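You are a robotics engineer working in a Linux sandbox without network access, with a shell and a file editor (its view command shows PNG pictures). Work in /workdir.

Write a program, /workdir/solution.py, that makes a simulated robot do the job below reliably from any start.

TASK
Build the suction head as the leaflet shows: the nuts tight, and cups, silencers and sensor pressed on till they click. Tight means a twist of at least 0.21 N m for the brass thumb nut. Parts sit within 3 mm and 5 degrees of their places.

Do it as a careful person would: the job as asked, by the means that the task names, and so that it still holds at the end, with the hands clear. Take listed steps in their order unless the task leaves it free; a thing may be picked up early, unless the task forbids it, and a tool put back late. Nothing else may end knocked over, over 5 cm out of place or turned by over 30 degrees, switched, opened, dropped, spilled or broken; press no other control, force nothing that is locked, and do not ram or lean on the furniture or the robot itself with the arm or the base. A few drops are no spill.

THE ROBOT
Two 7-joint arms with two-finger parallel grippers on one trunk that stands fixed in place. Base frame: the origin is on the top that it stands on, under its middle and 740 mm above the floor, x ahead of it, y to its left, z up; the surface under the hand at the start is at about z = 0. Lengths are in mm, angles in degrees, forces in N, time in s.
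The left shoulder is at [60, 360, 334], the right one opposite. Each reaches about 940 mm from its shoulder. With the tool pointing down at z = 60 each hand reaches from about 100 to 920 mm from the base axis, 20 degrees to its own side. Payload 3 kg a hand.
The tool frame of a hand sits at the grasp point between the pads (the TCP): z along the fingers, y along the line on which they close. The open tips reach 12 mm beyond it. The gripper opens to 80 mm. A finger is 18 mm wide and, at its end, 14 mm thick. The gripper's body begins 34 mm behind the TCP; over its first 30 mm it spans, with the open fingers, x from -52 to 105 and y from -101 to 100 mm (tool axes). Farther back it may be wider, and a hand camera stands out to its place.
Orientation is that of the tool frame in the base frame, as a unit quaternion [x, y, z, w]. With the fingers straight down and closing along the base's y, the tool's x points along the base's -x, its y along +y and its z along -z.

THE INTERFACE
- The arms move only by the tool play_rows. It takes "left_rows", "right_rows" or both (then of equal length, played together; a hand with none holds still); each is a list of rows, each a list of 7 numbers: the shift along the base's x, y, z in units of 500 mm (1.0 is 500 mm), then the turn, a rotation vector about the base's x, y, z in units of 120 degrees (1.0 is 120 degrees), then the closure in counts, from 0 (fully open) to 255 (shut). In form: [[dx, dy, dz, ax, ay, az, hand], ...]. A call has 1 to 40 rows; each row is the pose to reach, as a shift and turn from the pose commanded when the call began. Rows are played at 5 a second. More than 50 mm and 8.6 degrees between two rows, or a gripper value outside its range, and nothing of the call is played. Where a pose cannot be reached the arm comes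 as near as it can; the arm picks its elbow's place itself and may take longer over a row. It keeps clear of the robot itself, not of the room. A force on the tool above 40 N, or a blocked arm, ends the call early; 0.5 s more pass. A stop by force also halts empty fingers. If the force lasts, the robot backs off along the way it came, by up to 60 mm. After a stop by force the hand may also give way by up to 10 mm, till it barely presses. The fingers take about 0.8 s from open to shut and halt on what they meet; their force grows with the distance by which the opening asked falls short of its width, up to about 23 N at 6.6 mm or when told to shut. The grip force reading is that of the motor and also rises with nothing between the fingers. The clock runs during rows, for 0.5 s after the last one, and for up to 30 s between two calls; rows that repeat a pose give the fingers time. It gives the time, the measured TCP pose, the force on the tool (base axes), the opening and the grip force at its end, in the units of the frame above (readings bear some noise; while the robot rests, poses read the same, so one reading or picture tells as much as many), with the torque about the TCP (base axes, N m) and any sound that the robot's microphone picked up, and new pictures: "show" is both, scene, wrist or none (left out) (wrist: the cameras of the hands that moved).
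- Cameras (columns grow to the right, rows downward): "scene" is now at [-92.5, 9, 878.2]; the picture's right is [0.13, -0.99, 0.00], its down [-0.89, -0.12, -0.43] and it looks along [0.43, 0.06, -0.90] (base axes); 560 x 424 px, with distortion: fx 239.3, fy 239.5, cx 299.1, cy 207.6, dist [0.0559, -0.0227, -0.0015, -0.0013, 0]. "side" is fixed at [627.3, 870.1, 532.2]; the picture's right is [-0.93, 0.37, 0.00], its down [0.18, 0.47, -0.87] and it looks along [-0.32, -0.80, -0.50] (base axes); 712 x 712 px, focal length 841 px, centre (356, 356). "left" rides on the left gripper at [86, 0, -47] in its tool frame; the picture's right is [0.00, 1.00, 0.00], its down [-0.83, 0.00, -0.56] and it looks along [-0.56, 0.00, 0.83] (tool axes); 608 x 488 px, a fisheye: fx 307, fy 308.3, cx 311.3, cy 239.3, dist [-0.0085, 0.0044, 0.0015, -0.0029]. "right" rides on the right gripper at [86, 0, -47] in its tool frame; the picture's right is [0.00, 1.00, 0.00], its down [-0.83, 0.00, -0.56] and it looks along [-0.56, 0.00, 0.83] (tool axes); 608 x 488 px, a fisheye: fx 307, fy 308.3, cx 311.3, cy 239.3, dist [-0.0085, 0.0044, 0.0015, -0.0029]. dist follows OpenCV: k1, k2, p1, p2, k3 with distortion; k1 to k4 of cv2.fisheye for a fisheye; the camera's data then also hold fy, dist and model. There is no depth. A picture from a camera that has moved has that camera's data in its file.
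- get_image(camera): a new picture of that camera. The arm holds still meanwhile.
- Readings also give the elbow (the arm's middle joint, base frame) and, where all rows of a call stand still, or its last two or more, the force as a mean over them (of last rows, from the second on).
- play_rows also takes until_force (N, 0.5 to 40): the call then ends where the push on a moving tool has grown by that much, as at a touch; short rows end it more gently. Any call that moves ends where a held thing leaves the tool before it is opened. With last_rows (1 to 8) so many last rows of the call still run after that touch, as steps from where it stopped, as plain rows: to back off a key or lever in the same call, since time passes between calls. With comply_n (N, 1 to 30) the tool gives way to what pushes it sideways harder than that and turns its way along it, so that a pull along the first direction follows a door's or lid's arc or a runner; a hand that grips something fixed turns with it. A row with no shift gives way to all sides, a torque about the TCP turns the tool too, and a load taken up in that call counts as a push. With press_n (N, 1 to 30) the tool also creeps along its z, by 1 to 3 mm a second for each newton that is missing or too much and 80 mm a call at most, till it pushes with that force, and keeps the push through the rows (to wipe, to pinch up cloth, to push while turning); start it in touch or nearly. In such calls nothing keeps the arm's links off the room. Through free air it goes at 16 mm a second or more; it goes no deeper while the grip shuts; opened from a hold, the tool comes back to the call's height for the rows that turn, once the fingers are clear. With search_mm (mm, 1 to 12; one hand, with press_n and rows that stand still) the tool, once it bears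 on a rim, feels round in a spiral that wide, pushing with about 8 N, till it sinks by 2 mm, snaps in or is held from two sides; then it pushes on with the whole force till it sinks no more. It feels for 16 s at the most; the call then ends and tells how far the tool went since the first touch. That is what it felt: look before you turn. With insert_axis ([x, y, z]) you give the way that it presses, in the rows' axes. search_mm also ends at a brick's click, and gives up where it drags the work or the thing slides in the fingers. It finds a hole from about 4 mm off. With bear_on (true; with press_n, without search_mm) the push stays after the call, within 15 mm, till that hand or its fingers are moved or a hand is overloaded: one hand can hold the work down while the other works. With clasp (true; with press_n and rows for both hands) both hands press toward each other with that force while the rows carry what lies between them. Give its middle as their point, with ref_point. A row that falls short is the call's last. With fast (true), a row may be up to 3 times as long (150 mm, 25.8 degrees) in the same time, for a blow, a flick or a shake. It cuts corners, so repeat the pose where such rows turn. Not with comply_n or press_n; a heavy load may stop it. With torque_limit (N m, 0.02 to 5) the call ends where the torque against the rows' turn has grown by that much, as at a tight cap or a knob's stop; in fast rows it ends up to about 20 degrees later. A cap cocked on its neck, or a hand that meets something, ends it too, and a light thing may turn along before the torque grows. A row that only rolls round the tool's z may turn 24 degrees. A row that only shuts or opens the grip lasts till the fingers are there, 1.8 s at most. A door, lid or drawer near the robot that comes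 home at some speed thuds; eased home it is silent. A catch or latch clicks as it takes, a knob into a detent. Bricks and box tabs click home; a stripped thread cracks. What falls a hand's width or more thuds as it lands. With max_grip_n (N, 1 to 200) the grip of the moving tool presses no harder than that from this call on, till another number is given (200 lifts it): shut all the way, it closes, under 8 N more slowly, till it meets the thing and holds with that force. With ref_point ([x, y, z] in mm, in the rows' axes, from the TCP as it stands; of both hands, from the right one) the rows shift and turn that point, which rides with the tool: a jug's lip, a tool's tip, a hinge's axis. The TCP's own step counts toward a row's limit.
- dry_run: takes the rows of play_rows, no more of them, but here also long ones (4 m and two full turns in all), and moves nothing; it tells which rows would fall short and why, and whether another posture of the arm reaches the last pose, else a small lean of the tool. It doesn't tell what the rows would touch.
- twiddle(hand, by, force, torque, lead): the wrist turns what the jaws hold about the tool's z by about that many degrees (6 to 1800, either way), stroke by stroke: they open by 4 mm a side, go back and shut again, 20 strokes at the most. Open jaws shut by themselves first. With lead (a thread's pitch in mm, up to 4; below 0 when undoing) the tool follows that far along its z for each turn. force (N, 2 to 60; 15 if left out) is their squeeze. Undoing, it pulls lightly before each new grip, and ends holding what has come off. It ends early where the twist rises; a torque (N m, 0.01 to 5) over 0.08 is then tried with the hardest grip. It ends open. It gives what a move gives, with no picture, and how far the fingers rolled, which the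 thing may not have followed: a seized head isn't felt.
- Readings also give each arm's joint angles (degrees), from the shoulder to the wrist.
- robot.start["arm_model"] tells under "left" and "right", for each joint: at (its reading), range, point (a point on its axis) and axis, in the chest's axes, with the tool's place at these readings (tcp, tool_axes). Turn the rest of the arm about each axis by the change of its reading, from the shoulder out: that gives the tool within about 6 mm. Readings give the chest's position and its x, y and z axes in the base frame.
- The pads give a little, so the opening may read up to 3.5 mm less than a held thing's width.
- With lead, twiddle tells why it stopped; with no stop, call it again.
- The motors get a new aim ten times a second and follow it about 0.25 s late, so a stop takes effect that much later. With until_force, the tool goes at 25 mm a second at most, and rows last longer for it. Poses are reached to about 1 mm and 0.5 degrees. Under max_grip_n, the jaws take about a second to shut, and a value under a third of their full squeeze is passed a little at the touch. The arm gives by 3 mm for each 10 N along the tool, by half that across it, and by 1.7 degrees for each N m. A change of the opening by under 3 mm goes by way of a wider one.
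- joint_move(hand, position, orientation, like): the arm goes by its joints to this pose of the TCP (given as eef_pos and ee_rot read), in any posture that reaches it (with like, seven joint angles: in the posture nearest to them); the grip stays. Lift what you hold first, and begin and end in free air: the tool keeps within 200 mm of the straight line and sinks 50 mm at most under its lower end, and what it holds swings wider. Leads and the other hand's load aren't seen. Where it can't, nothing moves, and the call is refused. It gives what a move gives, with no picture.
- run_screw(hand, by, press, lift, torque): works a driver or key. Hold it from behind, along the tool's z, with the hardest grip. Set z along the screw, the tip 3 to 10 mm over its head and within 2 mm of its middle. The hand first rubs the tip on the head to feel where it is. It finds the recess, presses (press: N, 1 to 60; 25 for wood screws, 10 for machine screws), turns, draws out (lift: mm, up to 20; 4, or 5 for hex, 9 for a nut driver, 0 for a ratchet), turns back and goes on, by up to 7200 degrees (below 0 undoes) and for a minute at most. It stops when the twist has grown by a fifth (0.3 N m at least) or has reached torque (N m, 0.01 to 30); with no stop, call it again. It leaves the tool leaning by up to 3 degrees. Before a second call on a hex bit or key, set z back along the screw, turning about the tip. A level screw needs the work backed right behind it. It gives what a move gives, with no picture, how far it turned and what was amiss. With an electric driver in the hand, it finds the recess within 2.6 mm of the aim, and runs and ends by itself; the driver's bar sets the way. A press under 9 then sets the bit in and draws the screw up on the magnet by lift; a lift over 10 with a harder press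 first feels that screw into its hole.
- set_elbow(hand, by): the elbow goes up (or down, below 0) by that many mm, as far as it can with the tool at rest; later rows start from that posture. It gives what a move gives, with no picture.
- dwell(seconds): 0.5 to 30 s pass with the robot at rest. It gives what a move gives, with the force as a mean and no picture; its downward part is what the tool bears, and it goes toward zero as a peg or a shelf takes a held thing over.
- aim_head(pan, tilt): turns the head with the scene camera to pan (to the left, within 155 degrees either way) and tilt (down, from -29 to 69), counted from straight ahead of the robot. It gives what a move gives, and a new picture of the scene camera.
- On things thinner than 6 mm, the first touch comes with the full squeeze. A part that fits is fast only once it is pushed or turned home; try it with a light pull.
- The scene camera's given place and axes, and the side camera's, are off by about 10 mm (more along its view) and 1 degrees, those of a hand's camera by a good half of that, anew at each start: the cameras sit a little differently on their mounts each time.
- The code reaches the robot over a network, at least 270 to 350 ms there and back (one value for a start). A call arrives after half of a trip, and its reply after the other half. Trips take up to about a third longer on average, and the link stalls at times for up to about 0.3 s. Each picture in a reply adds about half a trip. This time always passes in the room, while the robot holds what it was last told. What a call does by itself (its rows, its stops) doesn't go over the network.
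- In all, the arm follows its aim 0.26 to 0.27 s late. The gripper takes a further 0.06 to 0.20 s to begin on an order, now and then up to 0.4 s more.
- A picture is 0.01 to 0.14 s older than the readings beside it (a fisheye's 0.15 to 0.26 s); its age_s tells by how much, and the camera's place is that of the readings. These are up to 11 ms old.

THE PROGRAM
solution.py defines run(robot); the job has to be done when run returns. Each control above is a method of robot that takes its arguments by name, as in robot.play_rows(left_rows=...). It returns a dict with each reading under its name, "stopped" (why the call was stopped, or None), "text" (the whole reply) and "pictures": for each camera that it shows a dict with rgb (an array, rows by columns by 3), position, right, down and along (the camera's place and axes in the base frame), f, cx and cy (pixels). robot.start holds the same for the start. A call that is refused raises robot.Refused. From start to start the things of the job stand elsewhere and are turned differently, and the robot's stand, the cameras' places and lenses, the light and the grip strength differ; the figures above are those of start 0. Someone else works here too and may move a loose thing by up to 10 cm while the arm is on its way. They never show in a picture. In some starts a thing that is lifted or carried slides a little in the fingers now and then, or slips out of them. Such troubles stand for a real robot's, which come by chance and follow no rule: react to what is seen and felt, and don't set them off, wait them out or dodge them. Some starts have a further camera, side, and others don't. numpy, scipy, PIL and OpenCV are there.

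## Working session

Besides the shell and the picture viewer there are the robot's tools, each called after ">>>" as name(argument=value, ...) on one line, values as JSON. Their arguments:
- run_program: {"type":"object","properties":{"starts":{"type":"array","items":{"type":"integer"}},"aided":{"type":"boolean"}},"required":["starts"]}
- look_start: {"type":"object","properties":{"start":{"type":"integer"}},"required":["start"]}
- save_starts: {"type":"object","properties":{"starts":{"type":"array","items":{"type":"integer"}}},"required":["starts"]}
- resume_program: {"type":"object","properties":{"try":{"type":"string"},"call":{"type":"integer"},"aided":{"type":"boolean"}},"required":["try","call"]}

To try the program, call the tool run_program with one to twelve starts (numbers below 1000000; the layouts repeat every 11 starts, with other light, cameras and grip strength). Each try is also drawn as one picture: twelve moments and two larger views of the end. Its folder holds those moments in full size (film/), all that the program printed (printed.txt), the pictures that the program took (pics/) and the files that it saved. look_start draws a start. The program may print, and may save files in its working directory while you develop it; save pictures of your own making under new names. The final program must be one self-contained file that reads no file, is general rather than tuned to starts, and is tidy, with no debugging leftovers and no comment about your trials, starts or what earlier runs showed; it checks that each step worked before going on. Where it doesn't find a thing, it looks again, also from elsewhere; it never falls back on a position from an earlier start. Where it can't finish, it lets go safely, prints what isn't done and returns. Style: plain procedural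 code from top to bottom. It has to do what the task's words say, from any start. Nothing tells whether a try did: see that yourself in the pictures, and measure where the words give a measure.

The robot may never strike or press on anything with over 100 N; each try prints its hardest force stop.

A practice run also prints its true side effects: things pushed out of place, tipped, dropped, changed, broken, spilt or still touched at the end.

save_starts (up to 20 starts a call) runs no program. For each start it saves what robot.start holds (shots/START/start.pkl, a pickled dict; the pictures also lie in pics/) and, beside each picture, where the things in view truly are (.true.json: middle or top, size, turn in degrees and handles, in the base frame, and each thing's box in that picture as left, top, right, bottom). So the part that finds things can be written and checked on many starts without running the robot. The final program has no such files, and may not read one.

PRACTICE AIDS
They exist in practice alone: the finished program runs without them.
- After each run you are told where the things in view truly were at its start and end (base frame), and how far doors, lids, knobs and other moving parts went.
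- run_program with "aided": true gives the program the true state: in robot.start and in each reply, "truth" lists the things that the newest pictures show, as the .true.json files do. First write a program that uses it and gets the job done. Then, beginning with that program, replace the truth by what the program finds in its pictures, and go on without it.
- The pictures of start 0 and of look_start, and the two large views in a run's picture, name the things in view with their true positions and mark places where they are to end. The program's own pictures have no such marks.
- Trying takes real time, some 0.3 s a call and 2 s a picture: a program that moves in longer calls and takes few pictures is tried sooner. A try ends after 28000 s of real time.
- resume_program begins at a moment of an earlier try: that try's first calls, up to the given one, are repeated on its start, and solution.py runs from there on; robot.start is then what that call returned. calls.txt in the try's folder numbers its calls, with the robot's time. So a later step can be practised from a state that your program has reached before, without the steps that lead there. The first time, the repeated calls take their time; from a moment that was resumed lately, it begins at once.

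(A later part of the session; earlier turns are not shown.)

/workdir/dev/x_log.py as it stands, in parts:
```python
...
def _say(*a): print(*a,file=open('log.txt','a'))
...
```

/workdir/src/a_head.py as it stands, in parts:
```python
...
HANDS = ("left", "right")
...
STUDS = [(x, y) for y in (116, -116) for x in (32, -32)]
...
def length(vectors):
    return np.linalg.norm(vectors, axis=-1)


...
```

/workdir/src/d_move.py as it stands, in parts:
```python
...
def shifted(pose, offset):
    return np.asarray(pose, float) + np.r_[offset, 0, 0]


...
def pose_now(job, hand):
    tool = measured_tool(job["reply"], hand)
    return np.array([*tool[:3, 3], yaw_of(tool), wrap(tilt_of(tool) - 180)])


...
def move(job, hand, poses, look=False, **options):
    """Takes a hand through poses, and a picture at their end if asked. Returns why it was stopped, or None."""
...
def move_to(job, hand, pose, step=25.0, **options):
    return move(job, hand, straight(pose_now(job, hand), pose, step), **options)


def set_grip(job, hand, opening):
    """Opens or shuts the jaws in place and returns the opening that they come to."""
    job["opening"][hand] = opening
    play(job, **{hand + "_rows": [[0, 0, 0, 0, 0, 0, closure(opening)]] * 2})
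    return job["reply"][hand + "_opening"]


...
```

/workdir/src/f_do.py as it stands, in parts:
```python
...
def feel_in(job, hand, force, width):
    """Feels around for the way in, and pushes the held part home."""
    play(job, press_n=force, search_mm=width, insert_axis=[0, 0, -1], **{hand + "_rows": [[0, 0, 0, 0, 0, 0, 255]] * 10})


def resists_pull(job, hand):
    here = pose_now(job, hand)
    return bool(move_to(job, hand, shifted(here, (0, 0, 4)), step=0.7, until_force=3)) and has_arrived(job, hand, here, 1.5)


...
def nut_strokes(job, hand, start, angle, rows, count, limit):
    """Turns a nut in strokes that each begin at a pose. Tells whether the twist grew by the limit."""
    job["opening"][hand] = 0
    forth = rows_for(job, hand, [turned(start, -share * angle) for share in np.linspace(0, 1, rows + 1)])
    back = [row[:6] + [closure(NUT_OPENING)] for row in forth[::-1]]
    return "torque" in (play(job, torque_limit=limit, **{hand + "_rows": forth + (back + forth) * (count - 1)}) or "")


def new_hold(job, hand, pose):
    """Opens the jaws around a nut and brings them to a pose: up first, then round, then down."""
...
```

```bash
cd /workdir && cat src/b_see.py src/c_find.py
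```

```text
# ---------------------------------------------------------------- cameras

def camera_frame(tool, mount):
    """Where a hand's camera is, given the shift and turn by which it sits off on its mount."""
    off = frame(mount[:3])
    off[:3, :3] = cv2.Rodrigues(np.radians(mount[3:6]))[0]
    return tool @ CAMERA_ON_TOOL @ off


def measured_tool(reply, hand):
    tool = frame(reply[hand + "_eef_pos"])
    tool[:3, :3] = Rotation.from_quat(reply[hand + "_ee_rot"]).as_matrix()
    return tool


def make_view(reply, hand, mount):
    tool = measured_tool(reply, hand)
    return dict(reply["pictures"][hand], hand=hand, tool=tool, camera=camera_frame(tool, mount),
                gripper=gripper_boxes(tool, reply[hand + "_opening"]))


def lens_gain(view, angle):
    k, square = view["dist"], angle * angle
    return 1 + square * (k[0] + square * (k[1] + square * (k[2] + square * k[3])))


def project(view, points):
    seen = local(view["camera"], points)
    aside = np.hypot(seen[..., 0], seen[..., 1]) + 1e-9
    angle = np.arctan2(aside, seen[..., 2])
    scale = angle * lens_gain(view, np.minimum(angle, 1.3)) / aside
    return np.stack([view["cx"] + view["f"] * scale * seen[..., 0], view["cy"] + view["fy"] * scale * seen[..., 1]], -1)


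def on_level(view, pixels, z):
    """Where the pixels' rays meet the level z; far away for rays that do not."""
    flat = (np.asarray(pixels, float) - (view["cx"], view["cy"])) / (view["f"], view["fy"])
    bent = length(flat)[..., None] + 1e-9
    angle = bent / lens_gain(view, bent / lens_gain(view, bent))
    rays = np.concatenate([flat * np.sin(angle) / bent, np.cos(angle)], -1) @ view["camera"][:3, :3].T
    eye = view["camera"][:3, 3]
    return eye + rays * (z - eye[2]) / np.minimum(rays[..., 2:], -1e-3)


def in_sight(view, points, blockers):
    rows, columns = view["rgb"].shape[:2]
    off = np.abs(project(view, points) - (columns / 2, rows / 2))
    inside = (off[..., 0] < columns / 2 - 5) & (off[..., 1] < rows / 2 - 5) & (length(off) < 0.51 * columns)
    return inside & ~hidden(view["camera"][:3, 3], points, blockers + view["gripper"], 0.5)


def sample(image, pixels):
    return cv2.remap(image, pixels.astype(np.float32), None, cv2.INTER_LINEAR, borderMode=cv2.BORDER_REPLICATE)


def colour_mask(view, kind):
    """The pixels that have the colour of a kind of thing, once the picture's colour cast is taken out."""
    image = cv2.GaussianBlur(view["rgb"], (0, 0), 0.8).astype(np.float32) + 4
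    some = image[::8, ::8].reshape(-1, 3)
    some = some[(some.min(1) > 25) & (some.max(1) < 240)]
    red, green, blue = cv2.split(image / np.median(some / some.mean(1, keepdims=True), axis=0))
    if kind == "cup":
        mask = (blue > 1.7 * red) & (blue > 1.3 * green) & (blue > red + 25)
    elif kind == "cartridge":
        mask = (red > 1.8 * green) & (red > green + 18) & (green - blue < 0.18 * (red - blue))
    elif kind == "sensor":
        mask = (red > 2 * blue) & (red > blue + 45) & (np.abs((green - blue) / np.maximum(red - blue, 1) - 0.39) < 0.19)
    elif kind == "nut":
        mask = (green > 1.6 * blue) & (red > blue + 20) & (green - blue > 0.55 * (red - blue))
    elif kind == "wood":
        mask = (red > 1.3 * blue) & (red > blue + 15) & (green - blue > 0.4 * (red - blue))
    else:
        grey = np.minimum(np.minimum(red, green), blue)
        width = int(view["f"] * 45 / max(view["camera"][2, 3] - 30, 60))
        around = cv2.morphologyEx(grey, cv2.MORPH_OPEN, np.ones((width, width)))
        mask = (grey > 1.3 * around + 20) & (grey > 0.8 * np.maximum(red, blue))
        mask = cv2.morphologyEx(mask.astype(np.uint8), cv2.MORPH_OPEN, np.ones((width // 5 | 1, width // 5 | 1)))
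    return cv2.morphologyEx(mask.astype(np.uint8), cv2.MORPH_CLOSE, np.ones((3, 3)))


def blobs(view, kind, z, smallest, largest):
    """The middles, on the level z, of the patches of a colour whose areas (square mm) lie between two sizes."""
    _, _, stats, middles = cv2.connectedComponentsWithStats(colour_mask(view, kind))
    places = on_level(view, middles[1:], z)
    areas = stats[1:, cv2.CC_STAT_AREA] * (length(places - view["camera"][:3, 3]) / view["f"]) ** 2
    return places[(areas > smallest) & (areas < largest) & (stats[1:, cv2.CC_STAT_AREA] > 15)]


# ---------------------------------------------------------------- outlines and edges

def along_edges(corners, spacing, closed=True):
    """Evenly spread points on the lines from corner to corner, and the lines' directions there."""
    corners = np.array(corners, float)
    sides = np.diff(np.vstack([corners, corners[:1]]) if closed else corners, axis=0)
    lengths = length(sides) + 1e-9
    marks = np.r_[0, np.cumsum(lengths)]
    at = np.arange(spacing / 2, marks[-1], spacing)
    side = np.searchsorted(marks, at) - 1
    directions = sides[side] / lengths[side, None]
    return corners[side] + directions * (at - marks[side])[:, None], directions


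def ring(x, y, z, radius, corners=24):
    angles = np.arange(corners) * 2 * np.pi / corners
    return np.stack([x + radius * np.cos(angles), y + radius * np.sin(angles), np.full(corners, float(z))], -1)


def rectangle(xs, ys, z):
    return [(xs[0], ys[0], z), (xs[0], ys[1], z), (xs[1], ys[1], z), (xs[1], ys[0], z)]


def stack_outline(pieces, eye, corners=24):
    """The edges of a stack of round pieces as the eye sees them: points, directions and signs.

    The sign is 1 where the colour ends on the way out of a piece, -1 where it begins and 0 at other edges.
    """
    rims = [np.vstack([ring(0, 0, z0, r0, corners), ring(0, 0, z1, r1, corners)]) for z0, r0, z1, r1, _ in pieces]
    sight = np.vstack(rims).mean(0) - eye
    axes = frame(eye, np.degrees(np.arctan2(sight[1], sight[0])), np.degrees(np.arccos(sight[2] / length(sight))))

    def flat(points):
        seen = local(axes, points)
        return seen[:, :2] / seen[:, 2:] * length(sight)

    hulls = [rim[cv2.convexHull(flat(rim).astype(np.float32), returnPoints=False)[:, 0]] for rim in rims]
    points, directions = map(np.vstack, zip(*[along_edges(hull, 2.0) for hull in hulls]))
    spots = flat(points)
    outward = (flat(points + 0.1 * directions) - spots)[:, ::-1] * (1, -1)
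    outward *= 0.2 / (length(outward)[:, None] + 1e-9)
    probes = np.vstack([spots - outward, spots + outward])
    shows = np.full(len(probes), -1)
    for index in np.argsort([-abs((piece[0] + piece[2]) / 2 - eye[2]) for piece in pieces]):
        hull = flat(hulls[index])
        normals = (np.roll(hull, -1, 0) - hull)[:, ::-1] * (1, -1)
        shows[(probes @ normals.T < (hull * normals).sum(1)).all(1)] = pieces[index][4]
    inner, outer = shows.reshape(2, -1)
    edge = inner != outer
    return points[edge], directions[edge], ((inner == 1) * 1 - (outer == 1))[edge]


def plate_edges():
    lines = [along_edges([(28, 56, z), (-32, 56, z), (-32, -56, z), (28, -56, z)], 8, False) for z in (0, 4)]
    lines += [along_edges(ring(-12, y, 4, 4.85), 3) for y in (32, -32)]
    for x in (28, 32):
        lines.append(along_edges([(x, 56, 4), (x, 56, 62), (x, -56, 62), (x, -56, 4)], 5, False))
        lines += [along_edges([(x, y - 5, 16), (x, y - 5, 50), (x, y + 5, 50), (x, y + 5, 16)], 7) for y in (-39, -13, 13, 39)]
    lines.append(along_edges([(32, 56, 0), (32, -56, 0)], 8, False))
    return map(np.vstack, zip(*lines))


PLATE_POINTS, PLATE_DIRECTIONS = plate_edges()


def outline(kind, eye):
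    """The edges that a thing shows to an eye, all in the thing's own frame."""
    if kind == "plate":
        seen = ~hidden(eye, PLATE_POINTS, part_boxes(kind, frame()), -0.3)
        return PLATE_POINTS[seen], PLATE_DIRECTIONS[seen], np.zeros(seen.sum())
    if kind == "leaflet":
        points, directions = along_edges(apply(frame(tilt=-60), rectangle((0, 302), (-211, 211), 0)), 12)
        return points, directions, np.ones(len(points))
    return stack_outline(SHAPES[kind], eye)


def edge_responses(view, points, directions, signs, colour, reach):
    """How much the picture looks like an edge at 41 steps across each edge point, to reach pixels either way."""
    pixels = project(view, points)
    along = project(view, points + 0.1 * directions) - pixels
    along /= length(along)[:, None] + 1e-9
    across = along[:, ::-1] * (1, -1)
    line = pixels[:, None] + across[:, None] * np.linspace(-reach, reach, 41)[:, None]
    shades = sum(sample(view["rgb"], line + shift * along[:, None]).astype(np.float32) for shift in (-1, 0, 1)) / 3
    falls = -6.3 * gaussian_filter1d(np.sqrt(shades + 10), 2.5, axis=1, order=1, mode="nearest")
    steps = np.where(signs[:, None] == 0, np.abs(falls).mean(2), signs[:, None] * (falls @ colour))
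    return pixels, across, np.maximum(steps, 0) / (np.abs(steps).max(1, keepdims=True) + 0.6)


NUDGES = np.array(list(itertools.product(np.linspace(-1, 1, 9), repeat=3)))


def match(kind, views, blockers, frame_of, numbers, spans, rounds):
    """Changes the three numbers of frame_of, first by up to spans, till the thing's outline lies on edges.

    Returns the numbers, and how well the views bear the outline out, from 0 to 1.
    """
    numbers, spans, score = np.array(numbers, float), np.array(spans, float), 0.0
    for _ in range(rounds):
        matrix = frame_of(numbers)
        nudged = [frame_of(numbers + step) for step in np.diag(spans) / 10]
        total, count = np.zeros(len(NUDGES)), 0.0
        for view in views:
            points, directions, signs = outline(kind, local(matrix, view["camera"][:3, 3]))
            seen = in_sight(view, apply(matrix, points), blockers)
            weights = np.where((signs == 0) & signs.any(), 0.4, 1.0)
            total, count = total + UNSEEN * weights[~seen].sum() / 2, count + weights.sum() - weights[~seen].sum() / 2
            if not seen.any():
                continue
            points, directions, signs = points[seen], directions[seen] @ matrix[:3, :3].T, signs[seen]
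            shifts = 10 * (project(view, np.array([apply(m, points) for m in nudged])) - project(view, apply(matrix, points)))
            reach = max(5.0, 1.2 * length(length(shifts).T).max())
            _, across, responses = edge_responses(view, apply(matrix, points), directions, signs, COLOUR[kind], reach)
            steps = np.clip(np.rint(20 + NUDGES @ (shifts * across).sum(2) * 20 / reach), 0, 40).astype(int)
            total += responses[np.arange(len(points)), steps] @ weights[seen]
        scores = total / (count + 1)
        best = np.argmax(scores - 0.004 * length(NUDGES) ** 2)
        numbers, spans, score = numbers + NUDGES[best] * spans, spans * 0.4, scores[best]
    return numbers, score


# ---------------------------------------------------------------- the manifold and the other fixed things

def guess_manifold(views):
    """The manifold's x, y and yaw from its grid of six brass nipples, or None."""
    best, found = 3.6, None
    for view in views:
        spots = blobs(view, "nut", MANIFOLD_TOP + 7, 60, 700)[:, :2]
        for first, last in itertools.permutations(spots, 2):
            if abs(length(last - first) - 116) < 10:
                yaw = np.degrees(np.arctan2(first[0] - last[0], last[1] - first[1]))
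                base = frame((*(first + last) / 2, 0), yaw) @ frame((32, 0, 0))
                grid = apply(base, [(x, y, 0) for x, y in NIPPLES])[:, :2]
                score = np.maximum(0, 1 - length(grid[:, None] - spots).min(1) / 12).sum()
                if score > best:
                    best, found = score, np.array([base[0, 3], base[1, 3], (yaw + 90) % 180 - 90])
    return found


def manifold_edges(view, base, reach):
    """Pairs points on the manifold's rim and on its nipples' hexagons with the nearest edges in a picture."""
    eye = local(base, view["camera"][:3, 3])
    hexagons = [stack_outline([(MANIFOLD_TOP, 9.4, MANIFOLD_TOP + 7, 9.4, 1)], eye - (x, y, 0), 6) for x, y in NIPPLES]
    brass = (np.vstack([hexagon[0] + (x, y, 0) for hexagon, (x, y) in zip(hexagons, NIPPLES)]),
             np.vstack([hexagon[1] for hexagon in hexagons]))
    rim = along_edges(rectangle((-59, 59), (-156, 156), MANIFOLD_TOP), 5)
    pairs = []
    for (points, directions), kind in ((brass, "nut"), (rim, "plate")):
        pixels, across, responses = edge_responses(view, apply(base, points), directions @ base[:3, :3].T,
                                                   np.ones(len(points)), COLOUR[kind], reach)
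        steps = (responses * np.exp(-0.5 * np.linspace(-1, 1, 41) ** 2)).argmax(1)
        good = in_sight(view, apply(base, points), []) & (responses.max(1) > 0.55)
        found = pixels + across * ((steps - 20) * reach / 20)[:, None]
        pairs.append(np.c_[points, found, across, np.full(len(points), kind == "nut")][good])
    return np.vstack(pairs)


def calibrate(views, guess):
    """Fits the manifold's place and both cameras' mounts together. Returns them and the misfit in pixels."""
    def unpack(numbers):
        mounts = {"left": numbers[3:9], "right": numbers[9:15]}
        return (frame((numbers[0], numbers[1], 0), numbers[2]), mounts,
                [dict(view, camera=camera_frame(view["tool"], mounts[view["hand"]])) for view in views])

    def unlikely(numbers):
        return numbers[3:] / np.r_[np.tile([12, 12, 18, 1.2, 1.2, 1.2], 2), 1, 1]

    def nipple_misfit(numbers):
        base, _, aimed = unpack(numbers)
        nipples = apply(base, [(x, y, MANIFOLD_TOP + 7) for x, y in NIPPLES])
        gaps = [project(view, nipples)[:, None] - pixels for view, pixels in zip(aimed, brass) if len(pixels)]
        return np.concatenate([gap[np.arange(6), length(gap).argmin(1)].ravel() for gap in gaps] + [unlikely(numbers)])

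    def edge_misfit(numbers):
        base, _, aimed = unpack(numbers)
        gaps = [((project(view, apply(base, pair[:, :3])) - pair[:, 3:5]) * pair[:, 5:7]).sum(1)
                + np.where(pair[:, 7], numbers[15], numbers[16]) for view, pair in zip(aimed, pairs)]
        return np.concatenate(gaps + [unlikely(numbers)])

    brass = [project(view, blobs(view, "nut", MANIFOLD_TOP + 7, 60, 700)) for view in views]
    fit = least_squares(nipple_misfit, np.r_[guess, np.zeros(14)], loss="cauchy", f_scale=5, max_nfev=30)
    for reach in (10, 6, 5):
        base, _, aimed = unpack(fit.x)
        pairs = [manifold_edges(view, base, reach) for view in aimed]
        fit = least_squares(edge_misfit, fit.x, loss="cauchy", f_scale=reach / 8, max_nfev=15)
    base, mounts, aimed = unpack(fit.x)
    base = max((base, base @ frame(yaw=180)), key=lambda turned: sum(tab_support(view, turned) for view in aimed))
    return base, mounts, np.median(np.abs(fit.fun))


def tab_support(view, base):
    """How clearly a picture shows the sensor's tab where this frame of the manifold would have it."""
    points, directions = along_edges(apply(base, rectangle((-104, -62), (-18, 18), MANIFOLD_TOP)), 4)
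    responses = edge_responses(view, points, directions, np.ones(len(points)), COLOUR["plate"], 12)[2]
    return responses[:, 20] @ in_sight(view, points, [])


def find_leaflet(views, base):
    """The leaflet's stand behind the manifold, as boxes to keep clear of."""
    def frame_of(numbers):
        return base @ frame((numbers[0], numbers[1], 2), numbers[2])

    blockers = manifold_boxes(base)
    trials = [match("leaflet", views[:6], blockers, frame_of, (x, 0, yaw), (40, 60, 8), 3)
              for x in (150, 210, 270) for yaw in (-15, 0, 15)]
    numbers, score = match("leaflet", views, blockers, frame_of, max(trials, key=lambda trial: trial[1])[0], (10, 20, 3), 2)
    return part_boxes("leaflet", frame_of(numbers)) if score > 0.25 else [box(base, (170, 420), (-300, 300), (0, 270))]


def table_grid(middle, half, step):
    """Points on the table in front of the robot that lie in a square."""
    xs = np.arange(max(middle[0] - half, -40), min(middle[0] + half, 780), step)
    return np.stack(np.meshgrid(xs, np.arange(middle[1] - half, middle[1] + half, step), [0.0], indexing="ij"), -1)[:, :, 0]


def find_boards(views, base, blockers):
    """The wooden boards that lie on the table, as boxes."""
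    grid = table_grid(base[:2, 3], 640, 4) + (0, 0, 10)
    wood, seen = 0.0, 1e-9
    for view in views:
        weight = in_sight(view, grid, blockers) / length(grid - view["camera"][:3, 3]) ** 2
        wood, seen = wood + weight * sample(colour_mask(view, "wood"), project(view, grid)), seen + weight
    mask = cv2.morphologyEx((wood / (seen + 1e-6) > 0.5).astype(np.uint8), cv2.MORPH_CLOSE, np.ones((7, 7)))
    count, labels = cv2.connectedComponents(cv2.morphologyEx(mask, cv2.MORPH_OPEN, np.ones((7, 7))))
    boards = []
    for label in range(1, count):
        (x, y), (long, wide), yaw = cv2.minAreaRect(grid[labels == label][:, :2].astype(np.float32))
        if max(long, wide) > 70:
            thick = 8 if min(long, wide) > 70 else 14
            boards.append(box(frame((x, y, 0), yaw), (-long / 2 - 2, long / 2 + 2), (-wide / 2 - 2, wide / 2 + 2), (0, thick)))
    return boards


# ---------------------------------------------------------------- finding the parts

def best_views(views, place, blockers, count):
    """The nearest views that have something around a place in sight."""
    around = np.asarray(place) + np.vstack([ring(0, 0, -6, 12, 4), ring(0, 0, 10, 12, 4)])
    worth = [in_sight(view, around, blockers).mean() / length(view["camera"][:3, 3] - place) for view in views]
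    return [views[index] for index in np.argsort(worth)[::-1][:count] if worth[index] > 0]


def ground_at(job, x, y):
    return max([0] + [2 * board[1][2] for board in job["boards"] if distance_to(board, (x, y, 1)) < 0])


def fit_part(kind, views, blockers, start, ground, tilt, spans, rounds):
    def frame_of(numbers):
        return resting_frame(kind, numbers[0], numbers[1], ground, numbers[2], tilt)

    numbers, score = match(kind, views, blockers, frame_of, start, spans, rounds)
    return {"kind": kind, "frame": frame_of(numbers), "numbers": numbers, "ground": ground, "tilt": tilt, "score": score}


def refit(part, views, blockers, span, rounds):
    turn = span if part["kind"] == "plate" else 3 * span * (part["tilt"] % 180 > 0)
    return fit_part(part["kind"], views, blockers, part["numbers"], part["ground"], part["tilt"], (span, span, turn), rounds)


def fit_round_part(kind, views, blockers, place, ground):
    """The standing, upturned or lying part that best explains the views around a place."""
    x, y = place[:2]
    standing = fit_part(kind, views, blockers, (x, y, 0), ground, 0, (10, 10, 0), 3)
    back = 19 * (kind == "sensor")
    trials = [fit_part(kind, views[:3], blockers, (x, y, 0), ground, 180, (10, 10, 0), 2)]
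    for yaw in range(0, 360, 60):
        start = (*apply(frame((x, y, 0), yaw), (-back, 0, 0))[:2], yaw)
        trials.append(fit_part(kind, views[:3], blockers, start, ground, TILT_WHEN_LYING[kind], (12, 12, 35), 2))
    trials = [refit(trial, views, blockers, 4, 2) for trial in sorted(trials, key=lambda trial: -trial["score"])[:2]]
    return max([standing] + trials, key=lambda trial: trial["score"] + 0.04 * (trial["tilt"] == 0))


def round_candidates(job, kind, views, blockers, middle, reach, lift):
    """Fits a part wherever the views show a patch of its colour and size."""
    level = lift + {"cartridge": 22, "silencer": 22, "nut": 12, "cup": 24, "sensor": 40}[kind]
    largest = {"cartridge": 900, "silencer": 1200, "nut": 900, "cup": 2800, "sensor": 550}[kind]
    spots = []
    for view in views:
        places = blobs(view, kind, level, largest / 10, largest)
        places = places[(np.abs(places[:, :2] - middle).max(1) < reach) & (places[:, 0] > -50) & (places[:, 0] < 800)]
        places = places[~hidden(view["camera"][:3, 3], places, blockers + view["gripper"], -3)]
        spots += [(*place, (view["camera"][2, 3] - level) / length(place - view["camera"][:3, 3]) ** 2) for place in places]
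    spots, found = np.reshape(spots, (-1, 4)), []
    while len(spots) and len(found) < 12:
        near = length(spots[:, None, :2] - spots[:, :2]) < 16
        group = near[np.argmax(near @ spots[:, 3])]
        place = np.average(spots[group, :3], axis=0, weights=spots[group, 3] ** 2)
        spots = spots[~group]
        chosen = best_views(views, place, blockers, 5)
        known = any(length(middle_of(part)[:2] - place[:2]) < 25 and part["score"] > SURE for part in found)
        if not known and all(distance_to(solid, place) > 4 for solid in blockers):
            found.append(fit_round_part(kind, chosen, blockers, place, lift or ground_at(job, *place[:2])))
    return found


def plate_candidates(job, views, blockers, middle, reach):
    """Fits a side plate wherever the views agree on level and upright edges that lie as a plate's do."""
    step, border = 2.5, 30
    grid = table_grid(middle, reach, step)
    normals = np.radians(np.arange(12) * 15)
    level_edges, upright_edges = {}, 0
    for z in (3, 22, 33, 44, 62):
        points, edges, seen = grid + (0, 0, z), 0, 0.3
        for view in views:
            sight = points - view["camera"][:3, 3]
            shades = cv2.GaussianBlur(np.sqrt(sample(view["rgb"], project(view, points)).mean(2, dtype=np.float32) + 10), (0, 0), 0.6)
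            slope = cv2.Sobel(shades, -1, 0, 1) + 1j * cv2.Sobel(shades, -1, 1, 0)
            doubled = slope ** 2 / (np.abs(slope) ** 2 + 4)
            weight = cv2.resize(in_sight(view, points[1::3, 1::3], blockers).astype(np.float32), shades.shape[::-1])
            weight = (weight > 0.9) * np.minimum(400 / length(sight), 1) ** 3
            if z not in (3, 62):
                outward = sight[..., 0] + 1j * sight[..., 1]
                doubled = -(doubled * np.exp(-2j * np.angle(outward))).real
                weight = weight * np.abs(outward) / length(sight)
            edges, seen = edges + weight * doubled, seen + weight
        if z in (3, 62):
            level_edges[z] = [np.pad(np.maximum((edges / seen * np.exp(-2j * normal)).real, 0).astype(np.float32), border)
                              for normal in normals]
        else:
            upright_edges = upright_edges + np.pad(np.maximum(edges / seen, 0).astype(np.float32), border) / 3
    marks = ([(30, y, 62, 0) for y in range(-50, 51, 10)] + [(-32, y, 3, 0) for y in range(-48, 49, 16)]
             + [(x, y, 3, 90) for x in (-25, -10, 5, 20) for y in (56, -56)]
             + [(30, side * y, 33, 0) for y in (8, 18, 34, 44, 56) for side in (1, -1)])
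    best, best_yaw = np.zeros(grid.shape[:2], np.float32), np.zeros(grid.shape[:2])
    for yaw in range(0, 360, 4):
        score = 0
        for x, y, z, normal in marks:
            row, column = np.rint(apply(frame(yaw=yaw), (x, y, 0))[:2] / step).astype(int) + border
            edges = level_edges[z][round((yaw + normal) / 15) % 12] if z in level_edges else upright_edges
            score = score + edges[row:row + best.shape[0], column:column + best.shape[1]]
        best_yaw[score > best] = yaw
        best = np.maximum(best, score)
    found = []
    for _ in range(8):
        peak = np.unravel_index(best.argmax(), best.shape)
        best[length(grid - grid[peak]) < 30] = 0
        chosen = best_views(views, apply(frame(grid[peak], best_yaw[peak]), (30, 0, 50)), blockers, 8)
        for turned in (frame(), frame((60, 0, 0), 180)):
            matrix = frame(grid[peak], best_yaw[peak]) @ turned
            ground = ground_at(job, matrix[0, 3], matrix[1, 3])
            found.append(fit_part("plate", chosen, blockers, (*matrix[:2, 3], yaw_of(matrix)), ground, 0, (6, 6, 4), 3))
    return found


def still_needed(job, kind):
    return sum(seat["kind"] == kind for seat in job["seats"])


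def sight_blockers(job):
    return job["fixed"] + [solid for seat in job["filled"] for solid in part_boxes(seat["kind"], seat["frame"])]


def grip_point(part):
    return apply(part["frame"], GRIP_POINT[part["kind"]])


def least_score(part):
    return FOUND - 0.05 * (part["kind"] == "plate") + 0.05 * (part["tilt"] != 0)


def add_parts(job, kind, views, middle, reach, lift=0):
    """Adds what the views show of a kind, near a place, to the known loose parts."""
    blockers = sight_blockers(job)
    if kind == "plate":
        found = plate_candidates(job, views, blockers, middle, reach)
    else:
        found = round_candidates(job, kind, views, blockers, middle, reach, lift)
    for part in sorted(found, key=lambda part: -part["score"]):
        known = [other for other in job["parts"] if other["kind"] == kind]
        apart = all(length(grip_point(part) - grip_point(other)) > 15 and length(middle_of(part) - middle_of(other)) > 15
                    for other in known)
        free = all(distance_to(solid, grip_point(part) if kind == "plate" else middle_of(part)) > (0 if kind == "plate" else 5)
                   for solid in blockers)
        if part["score"] > least_score(part) and apart and free and len(known) < still_needed(job, kind):
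            job["parts"].append(part)


def missing_kinds(job):
    return [kind for kind in HEIGHT if sum(part["kind"] == kind for part in job["parts"]) < still_needed(job, kind)]
```

```bash
cd /workdir && cat dev/x_log.py dev/build.py dev/lg.sh dev/ed.py dev/t12.py dev/lib.py; ls runs
```

```text
import pickle as _pk, time as _tm, traceback as _tb
_L={'calls':[],'n':0,'job':None,'depth':0}
def _say(*a): print(*a,file=open('log.txt','a'))
def _s(x):
    if isinstance(x,dict):
        if 'robot' in x: return ''
        if 'kind' in x and 'frame' in x: return '%s@%s%s%s'%(x['kind'],np.round(middle_of(x),1).tolist(),' t%d'%x['tilt'] if x.get('tilt') else '',' s%.2f'%x['score'] if 'score' in x else '')
        if 'approach' in x: return 'plan(%s %s grip %s end %s)'%(x['hand'],'seat' if x['seat'] else 'table',np.round(x['grip']['pose'],1).tolist(),np.round(x['finish'][0],1).tolist())
        return ''
    if isinstance(x,np.ndarray): return str(np.round(x,1).tolist()) if x.size<8 else ''
    if isinstance(x,(float,np.floating)): return '%.2f'%x
    if isinstance(x,(tuple,list)): return '('+' '.join(_s(y) for y in x[:8])+')'
    return str(x)
class _Proxy:
    def __init__(s,r): s.r=r; s.start=r.start; s.Refused=r.Refused; s.keep('start',{},r.start)
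    def keep(s,name,kw,r):
        q={k:v for k,v in r.items() if k not in('pictures','text')}; q['pictures']={c:{k:v for k,v in p.items() if k!='rgb'} for c,p in r.get('pictures',{}).items()}
        _L['calls'].append((_L['n'],name,kw,q))
    def __getattr__(s,name):
        def f(**kw):
            _L['n']+=1
            try: r=getattr(s.r,name)(**kw)
            except s.Refused as e: _say('  '*_L['depth']+'#%d'%_L['n'],name,'REFUSED',e); raise
            s.keep(name,kw,r); h='left' if 'left_rows' in kw else 'right'
            o={k:v for k,v in kw.items() if not k.endswith('_rows') and k not in('show','insert_axis')}
            if name=='play_rows':
                T=measured_tool(r,h)
                _say('  '*_L['depth']+'#%d t%.0f'%(_L['n'],r['time_s']),h[0],len(kw[h+'_rows']),o or '',r[h+'_eef_pos'],'%.1f %.1f'%(yaw_of(T),wrap(tilt_of(T)-180)),'op',r[h+'_opening'],'F',r[h+'_ft_force'],(r['stopped'] or '')[11:70],r.get('heard',''),r.get('the %s tool went since the first touch'%h,''),'PIC' if r['pictures'] else '')
            elif name=='dry_run' and 'every' not in r['text']: _say('  '*_L['depth']+'#%d'%_L['n'],r['text'][:200])
            return r
        return f
def _trace(name):
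    g=globals()[name]
    def f(*a,**k):
        if a and isinstance(a[0],dict) and 'robot' in a[0] and _L['job'] is None: _L['job']=a[0]
        if name=='bring': _pk.dump({k:({q:w for q,w in v.items() if q!='pictures'} if k=='reply' else v) for k,v in a[0].items() if k!='robot'},open('job%03d.pkl'%_L['n'],'wb'))
        _say('  '*_L['depth']+'>',name,*[_s(x) for x in a]); _L['depth']+=1; t=_tm.process_time()
        try: r=g(*a,**k)
        finally: _L['depth']-=1
        _say('  '*_L['depth']+'<',name,_s(r),'cpu %.1f'%(_tm.process_time()-t) if _tm.process_time()-t>1 else '',_s(a[1]) if name=='take' else '')
        if name in('survey','look_again','search_everywhere'): _say('  '*_L['depth']+'PARTS',[_s(p) for p in a[0]['parts']],'missing',missing_kinds(a[0]))
        if name=='survey' and r: _say('BASE',a[0]['base'][:3,3],yaw_of(a[0]['base']),a[0]['mounts'])
        if name=='is_seen_in': _say('  '*_L['depth']+'SEAT',a[2]['kind'],_s(match(a[2]['kind'],[a[1]],sight_blockers(a[0]),lambda n:a[2]['frame']@frame(n),(0,0,0),(1,1,1),2)))
        return r
    globals()[name]=f
for _n in 'survey look_again search_everywhere choose_plan take set_down put_aside find_dropped press_in start_thread tighten is_seen_in bring resists_pull seen_in_hand nudge final_check'.split():
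    if _n in globals(): _trace(_n)
_run=run
def run(robot):
    try: _run(_Proxy(robot))
    except BaseException: _say(_tb.format_exc()); raise
    finally: _pk.dump(_L['calls'],open('calls.pkl','wb'))
import glob,sys
parts=[open(f).read().strip('\n') for f in sorted(glob.glob('/workdir/src/[a-y]_*.py'))]
for extra in sys.argv[1:]: parts.append(open('/workdir/dev/'+extra).read().strip('\n'))
open('/workdir/solution.py','w').write('\n\n\n'.join(parts)+'\n')
compile(open('/workdir/solution.py').read(),'solution.py','exec')
#!/bin/bash
# lg.sh run_start from to : compact log between call numbers
awk -v a=$2 -v b=$3 '{ if (match($0,/^ *#[0-9]+/)) { n=substr($0,RSTART,RLENGTH); gsub(/[ #]/,"",n); n=n+0 } if (n>=a && n<=b) print }' /workdir/runs/$1/log.txt | grep -v -E "PARTS|> choose_plan|> take|is_seen_in|< bring True|> resists" | sed -E "s/ \((left|right) hand\)//; s/the force on the tool changed by[a-z ;]*/FORCE /; s/it sank and bears again[a-z ,;]*/SANK /; s/the torque grew by[a-z ,;]*/TORQUE /; s/'until_force'/uf/; s/'torque_limit'/tl/; s/'press_n'/p/; s/'search_mm'/s/; s/^ +//; s/, / /g; s/ +/ /g" | cut -c1-${4:-170}
def sub(p,a,b):
    p='/workdir/src/'+p; s=open(p).read(); assert s.count(a)==1,(p,s.count(a),a); open(p,'w').write(s.replace(a,b))
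def fn(p,name,new):
    import re
    p='/workdir/src/'+p; s=open(p).read(); i=s.index('def %s('%name) if s.startswith('def %s('%name) else s.index('\ndef %s('%name)+1
    m=re.search(r'\n\n\n',s[i:]); j=i+m.end() if m else len(s)
    open(p,'w').write(s[:i]+(new.strip('\n')+'\n\n\n' if new else '')+s[j:])
from lib import *
J=pickle.load(open('jobs2.pkl','rb'))
def bring(job,part,seat):
    kind=part['kind'];base=job['base']
    t=time.time();plan=next(plans(job,part,seat),None);dt=time.time()-t
    d='%d %s%s %s rel %s t%d y%d %.1fs '%(s,'' if seat else 'EARLY ',kind,middle_of(part).round(),local(base,middle_of(part))[:2].round(),part['tilt'],yaw_of(part['frame']),dt)
    if plan is None: print(d,'NO PLAN',len(clear_grips(part,obstacles(job,part))));return False
    end=plan['finish'][0]
    if plan['cost']>55 or not plan['seat'] or plan['grip']['pose'][4] or dt>5: print(d,plan['hand'][0],'cost %d'%plan['cost'],'grip',plan['grip']['pose'][2:].round(),'slide',(plan['carry'][5]-plan['grip']['pose'])[:2].round(),'end',end.round(),'seat' if plan['seat'] else 'table',flush=True)
    forget(job,part)
    if plan['seat']: job['seats']=[q for q in job['seats'] if q is not seat];job['filled'].append(seat)
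    else:
        m=tool_frame(end)@plan['grip']['held'];c=apply(m,(0,0,HEIGHT[kind]/2));up=m[2,2]>0.9
        job['parts'].append(mkpart(kind,c[0],c[1],0,yaw_of(m) if up else np.degrees(np.arctan2(m[1,2],m[0,2])),0 if up else TILT_WHEN_LYING[kind]))
    return True
import lib;lib.bring=bring
for s in map(int,sys.argv[1].split(',')):
    job=J[s];T0=time.time()
    for kind in HEIGHT: fit_all(job,kind)
    print(s,'total %.0f'%(time.time()-T0),[q['kind'] for q in job['seats']])
import glob,pickle,time,sys,os
for _f in sorted(glob.glob('/workdir/src/[a-y]_*.py')): exec(compile(open(_f).read(),_f,'exec'))
np.set_printoptions(suppress=True,precision=2,linewidth=200)
from mont import mont
TRUE={0:(365,0),1:(365,200),2:(315,50),3:(365,0),4:(365,100),5:(365,0),6:(315,-100),7:(365,0),8:(365,-100),9:(365,-100),10:(365,-200),11:(365,0)}
KIND={'slotted side plate':'plate','ejector cartridge':'cartridge','suction cup':'cup','brass thumb nut':'nut','silencer':'silencer','carton sensor':'sensor'}
def load3(s,mounts=None):
    L=pickle.load(open(f'/workdir/runs/003_start{s}/log.pkl','rb'));V=[];tr={}
    for t,r in L:
        for h in HANDS:
            if h in r['pictures']: V.append(dict(make_view(r,h,np.zeros(6) if mounts is None else mounts[h]),tag=t))
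        for x in r.get('truth',[]): tr[(x['name'],tuple(np.round(np.array(x['centre'])/5)))]=x
    return V,list(tr.values())
def draw(view,things,blockers=[],scale=1):
    im=cv2.resize(np.ascontiguousarray(view['rgb'][...,::-1]),None,fx=scale,fy=scale,interpolation=cv2.INTER_CUBIC)
    for k,m in things:
        p,_,s=outline(k,local(m,view['camera'][:3,3]));p=apply(m,p);ok=in_sight(view,p,blockers)
        for u,g in zip(project(view,p[ok]),s[ok]): cv2.circle(im,tuple(np.rint((u+.5)*scale-.5).astype(int)),1 if scale>1 else 0,(0,255,0) if g else (0,255,255),-1)
    return im
def crop(view,things,blockers=[],size=300,mm=45):
    k,m=things[0];c=apply(m,(0,0,HEIGHT[k]/2));u=project(view,c);r=(mm*2 if k=='plate' else mm)*view['f']/length(c-view['camera'][:3,3]);sc=size/2/r
    im=draw(view,things,blockers,sc);return cv2.getRectSubPix(im,(size,size),tuple(float(a) for a in u*sc))
SEN={1:(407,-228),2:(396,-18),3:(421,-440),4:(155,-91),5:(529,-139),6:(430,-430),7:(240,-58),8:(262,-163),9:(532,-261),10:(458,-294),11:(232,-252)}
def arm_models(st):
    return {h:{"at":np.array(m["at"]),"low":np.array(m["range"])[:,0],"high":np.array(m["range"])[:,1],"points":np.array(m["point"])+st["chest position"],"axes":np.array(m["axis"]),"tool":measured_tool(st,h)} for h,m in st["arm_model"].items()}
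def mkpart(k,x,y,g=0,yaw=0,tilt=0): return dict(kind=k,frame=resting_frame(k,x,y,g,yaw,tilt),numbers=np.array([x,y,yaw]),ground=g,tilt=tilt,score=1)
002_start0
003_start1
003_start10
003_start11
003_start2
003_start3
003_start4
003_start5
003_start6
003_start7
003_start8
003_start9
004_start3
005_start3
006_start3
007_start3
008_start3
009_start3
010_start3
011_start3
012_start3
013_start3
014_start11
014_start3
014_start4
014_start7
014_start8
014_start9
015_start9
```

```bash
cd /workdir && dev/lg.sh 014_start7 104 116; cat > dev/x_nut.py <<'EOF'
def _run(robot):
    job = {"robot": robot, "reply": robot.start, "sounds": "", "opening": {hand: 0 for hand in HANDS}}
    h=min(HANDS,key=lambda h:robot.start[h+'_eef_pos'][2]); p=pose_now(job,h)
    stud=min([np.array([365+x,y+c]) for x,y in STUDS for c in(0,)],key=lambda q:length(q-p[:2])); Y=round(p[3]/10)*10
    P=lambda z,yaw:np.array([*stud,z,yaw,0.])
    def tr(): _say('TRUTH',[(t['centre'],t['yaw'],t['tilt']) for t in job['reply'].get('truth',[]) if 'nut' in t['name'] and length(np.array(t['centre'][:2])-stud)<10],'M',job['reply'][h+'_moment'],job['reply'][h+'_finger_force'])
    for off in (3.5,2.5):
        for _ in range(2): move_to(job,h,shifted(P(95,Y),(off,0,0)),step=4)
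        move_to(job,h,shifted(P(87.5,Y),(off,0,0)),step=1,until_force=3,look=True); tr()
    if not resists_pull(job,h):
        move_to(job,h,shifted(P(87.5,Y),(2.5,0,0)),step=1,until_force=3)
        feel_in(job,h,4,4); _say(job['reply']['text'][:600])
        move_to(job,h,pose_now(job,h),look=True); tr()
        resists_pull(job,h)
    def height():
        new_hold(job,h,P(104,Y-40)); set_grip(job,h,10); move_to(job,h,P(88,Y-40),step=2,until_force=3); z=pose_now(job,h)[2]-90; move_to(job,h,P(104,Y-40),look=True); tr(); _say('HEIGHT',z); return z
    z=height()
    for n in (4,4,4,4,4,4,3):
        new_hold(job,h,P(88,Y)); nut_strokes(job,h,P(88,Y),80,4,n,2)
    z=height()
    for k in range(5):
        new_hold(job,h,P(88,Y)); set_grip(job,h,0); ms=[job['reply'][h+'_moment'][2]];op=[]
        for a in range(8,81,8):
            move(job,h,[P(88,Y-a)]); ms.append(job['reply'][h+'_moment'][2]); op.append(job['reply'][h+'_opening'])
        _say('SHALLOW',ms,op,job['sounds'].split()); set_grip(job,h,35); move_to(job,h,P(88,Y-40),look=True); tr()
    sg=np.sign((stud[0]-365)*(stud[1]))
    for k in range(7):
        a0=Y-40+8*sg+18
        new_hold(job,h,P(83.5,a0)); set_grip(job,h,0); ms=[job['reply'][h+'_moment'][2]];op=[]
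        for a in range(4,37,4):
            move(job,h,[P(83.5,a0-a)]); ms.append(job['reply'][h+'_moment'][2]); op.append(job['reply'][h+'_opening'])
        _say('PROFILE',ms,op,job['sounds'].split()); set_grip(job,h,35); move_to(job,h,P(88,Y-40),look=True); tr()
    for n in (4,4,4):
        new_hold(job,h,P(88,Y)); nut_strokes(job,h,P(88,Y),80,4,n,2)
        height(); _say(job['sounds'].split())
EOF
python dev/build.py x_log.py x_nut.py
```

```text
#104 t334 l 21 [563.3 480.7 49.6] 0.2 19.9 op 25.5 F [-0.5 0.4 -0.4] PIC
> set_down left nut [563.1 479.5 19.5 0.0 20.0]
#105 t338 l 12 {uf: 2.5} [563.1 479.3 19.6] -0.3 20.0 op 25.5 F [-0.7 -0.2 0.6] row 12: FORCE 
#106 t339 l 2 [563.1 478.3 19.5] -0.3 20.0 op 35.3 F [0.7 0.4 -0.7] 
#107 t341 l 6 [577.9 479.4 61.6] -0.3 20.0 op 35.3 F [0.3 0.3 -0.9] PIC
< set_down None 
> bring nut@[559.7 479.5 8.0] s0.59 nut@[332.9 115.5 70.0]
< choose_plan plan(left seat grip [559.7 479.5 20.0 0.0 0.0] end [332.9 115.5 82.0 -50.0 0.0]) 
#109 t345 l 11 [559.8 478.8 70.4] -0.0 -0.1 op 42.1 F [-0.5 -0.3 0.3] PIC
#110 t348 l 11 {uf: 6} [560.8 479.6 20.1] 0.0 -0.1 op 42.1 F [0.5 0.4 -0.3] 
#111 t350 l 2 [560.7 479.4 19.6] -0.0 -0.1 op 25.5 F [0.1 0.8 -0.4] 
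< take True nut@[560.5 479.1 8.0] s0.61
#112 t356 l 27 [333.0 116.3 112.8] -49.7 0.2 op 25.5 F [0.0 0.1 -0.5] PIC
> start_thread left [332.9 115.5 62.0] [332.9 115.5 82.0 -50.0 0.0]
#113 t359 l 9 {uf: 4} [333.3 115.4 89.6] -50.2 -0.1 op 25.5 F [0.4 -0.3 -0.5] row 9: FORCE 
#114 t373 l 10 {p: 8 s: 3} [333.4 115.7 88.6] -50.3 -0.5 op 25.5 F [-2.6 3.7 16.4] [0.0 0.6 -1.0] 
#115 t376 l 12 {tl: 0.2} [333.0 115.8 88.1] -130.1 -0.5 op 25.5 F [-5.9 4.9 20.7] 
#116 t378 l 6 {uf: 3} [333.0 115.8 88.2] -130.1 -0.5 op 25.5 F [0.4 0.7 1.7] row 2: FORCE 
< resists_pull True 
< start_thread True 
> tighten left [332.9 115.5 62.0] -90.03
```

>>> resume_program(try="014_start7", call=112, aided=true)

```text
start 7: the program crashed; ended at 544 s after 66 calls; force stops 3, the hardest at 42 N; side effects: head nut1 is still touched; picture: runs/016_start7/film.png
truly, at the start (base frame, mm): slotted side plate middle [370.0, 131.0, 31.0], turned 89.0 degrees; slotted side plate middle [126.0, -227.0, 31.0], turned 18.0 degrees; ejector cartridge middle [261.0, -119.0, 21.0], turned -35.0 degrees; ejector cartridge middle [534.0, -371.0, 21.0], turned 15.0 degrees; suction cup middle [574.0, 286.0, 17.0], turned 55.0 degrees; suction cup middle [436.0, 237.0, 17.0], turned 158.0 degrees; suction cup middle [358.0, 479.0, 17.0], turned -137.0 degrees; suction cup middle [192.0, 102.0, 17.0], turned 67.0 degrees; suction cup middle [64.0, 238.0, 17.0], turned -77.0 degrees; suction cup middle [473.0, 173.0, 17.0], turned 16.0 degrees; brass thumb nut middle [266.0, 485.0, 8.0], turned -82.0 degrees; brass thumb nut middle [138.0, 5.0, 8.0], turned 9.0 degrees; brass thumb nut middle [220.0, 16.0, 8.0], turned -89.0 degrees; brass thumb nut middle [208.0, -436.0, 8.0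], turned -83.0 degrees; silencer middle [268.0, -173.0, 17.0], turned -76.0 degrees; silencer middle [448.0, -133.0, 17.0], turned 63.0 degrees
truly, at the end (base frame, mm): slotted side plate middle [366.0, -129.0, 89.0], turned -90.0 degrees; slotted side plate middle [365.0, 127.0, 89.0], turned 90.0 degrees; ejector cartridge middle [453.0, 30.0, 63.0], turned -35.0 degrees; ejector cartridge middle [453.0, -30.0, 63.0], turned 67.0 degrees; suction cup middle [574.0, 286.0, 17.0], turned 55.0 degrees; suction cup middle [436.0, 237.0, 17.0], turned 158.0 degrees; suction cup middle [358.0, 479.0, 17.0], turned -137.0 degrees; suction cup middle [192.0, 102.0, 17.0], turned 67.0 degrees; suction cup middle [64.0, 238.0, 17.0], turned -77.0 degrees; suction cup middle [473.0, 173.0, 17.0], turned 16.0 degrees; brass thumb nut middle [333.0, 116.0, 70.0], turned 159.0 degrees; brass thumb nut middle [138.0, 5.0, 8.0], turned 9.0 degrees; brass thumb nut middle [220.0, 16.0, 8.0], turned -89.0 degrees; brass thumb nut middle [208.0, -436.0, 8.0], turned -83.0 degrees; silencer middle [453.0, -30.0, 81.0], turned -76.0 degrees; silencer middle [453.0, 30.0, 81.0], turned 94.0 degrees
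Traceback (most recent call last):
  File "solution.py", line 1467, in run
    try: _run(_Proxy(robot))
         ~~~~^^^^^^^^^^^^^^^
  File "solution.py", line 1495, in _run
    move(job,h,[P(88,Y-a)]); ms.append(job['reply'][h+'_moment'][2]); op.append(job['reply'][h+'_opening'])
    ~~~~^^^^^^^^^^^^^^^^^^^
  File "solution.py", line 833, in move
    stopped = play(job, show="wrist" if look and not poses else "none", **{hand + "_rows": rows}, **options)
  File "solution.py", line 822, in play
    job["reply"] = job["robot"].play_rows(**arguments)
                   ~~~~~~~~~~~~~~~~~~~~~~^^^^^^^^^^^^^
  File "solution.py", line 1439, in f
    try: r=getattr(s.r,name)(**kw)
           ~~~~~~~~~~~~~~~~~^^^^^^
Refused: row 1 steps farther than a row can; nothing moved
```

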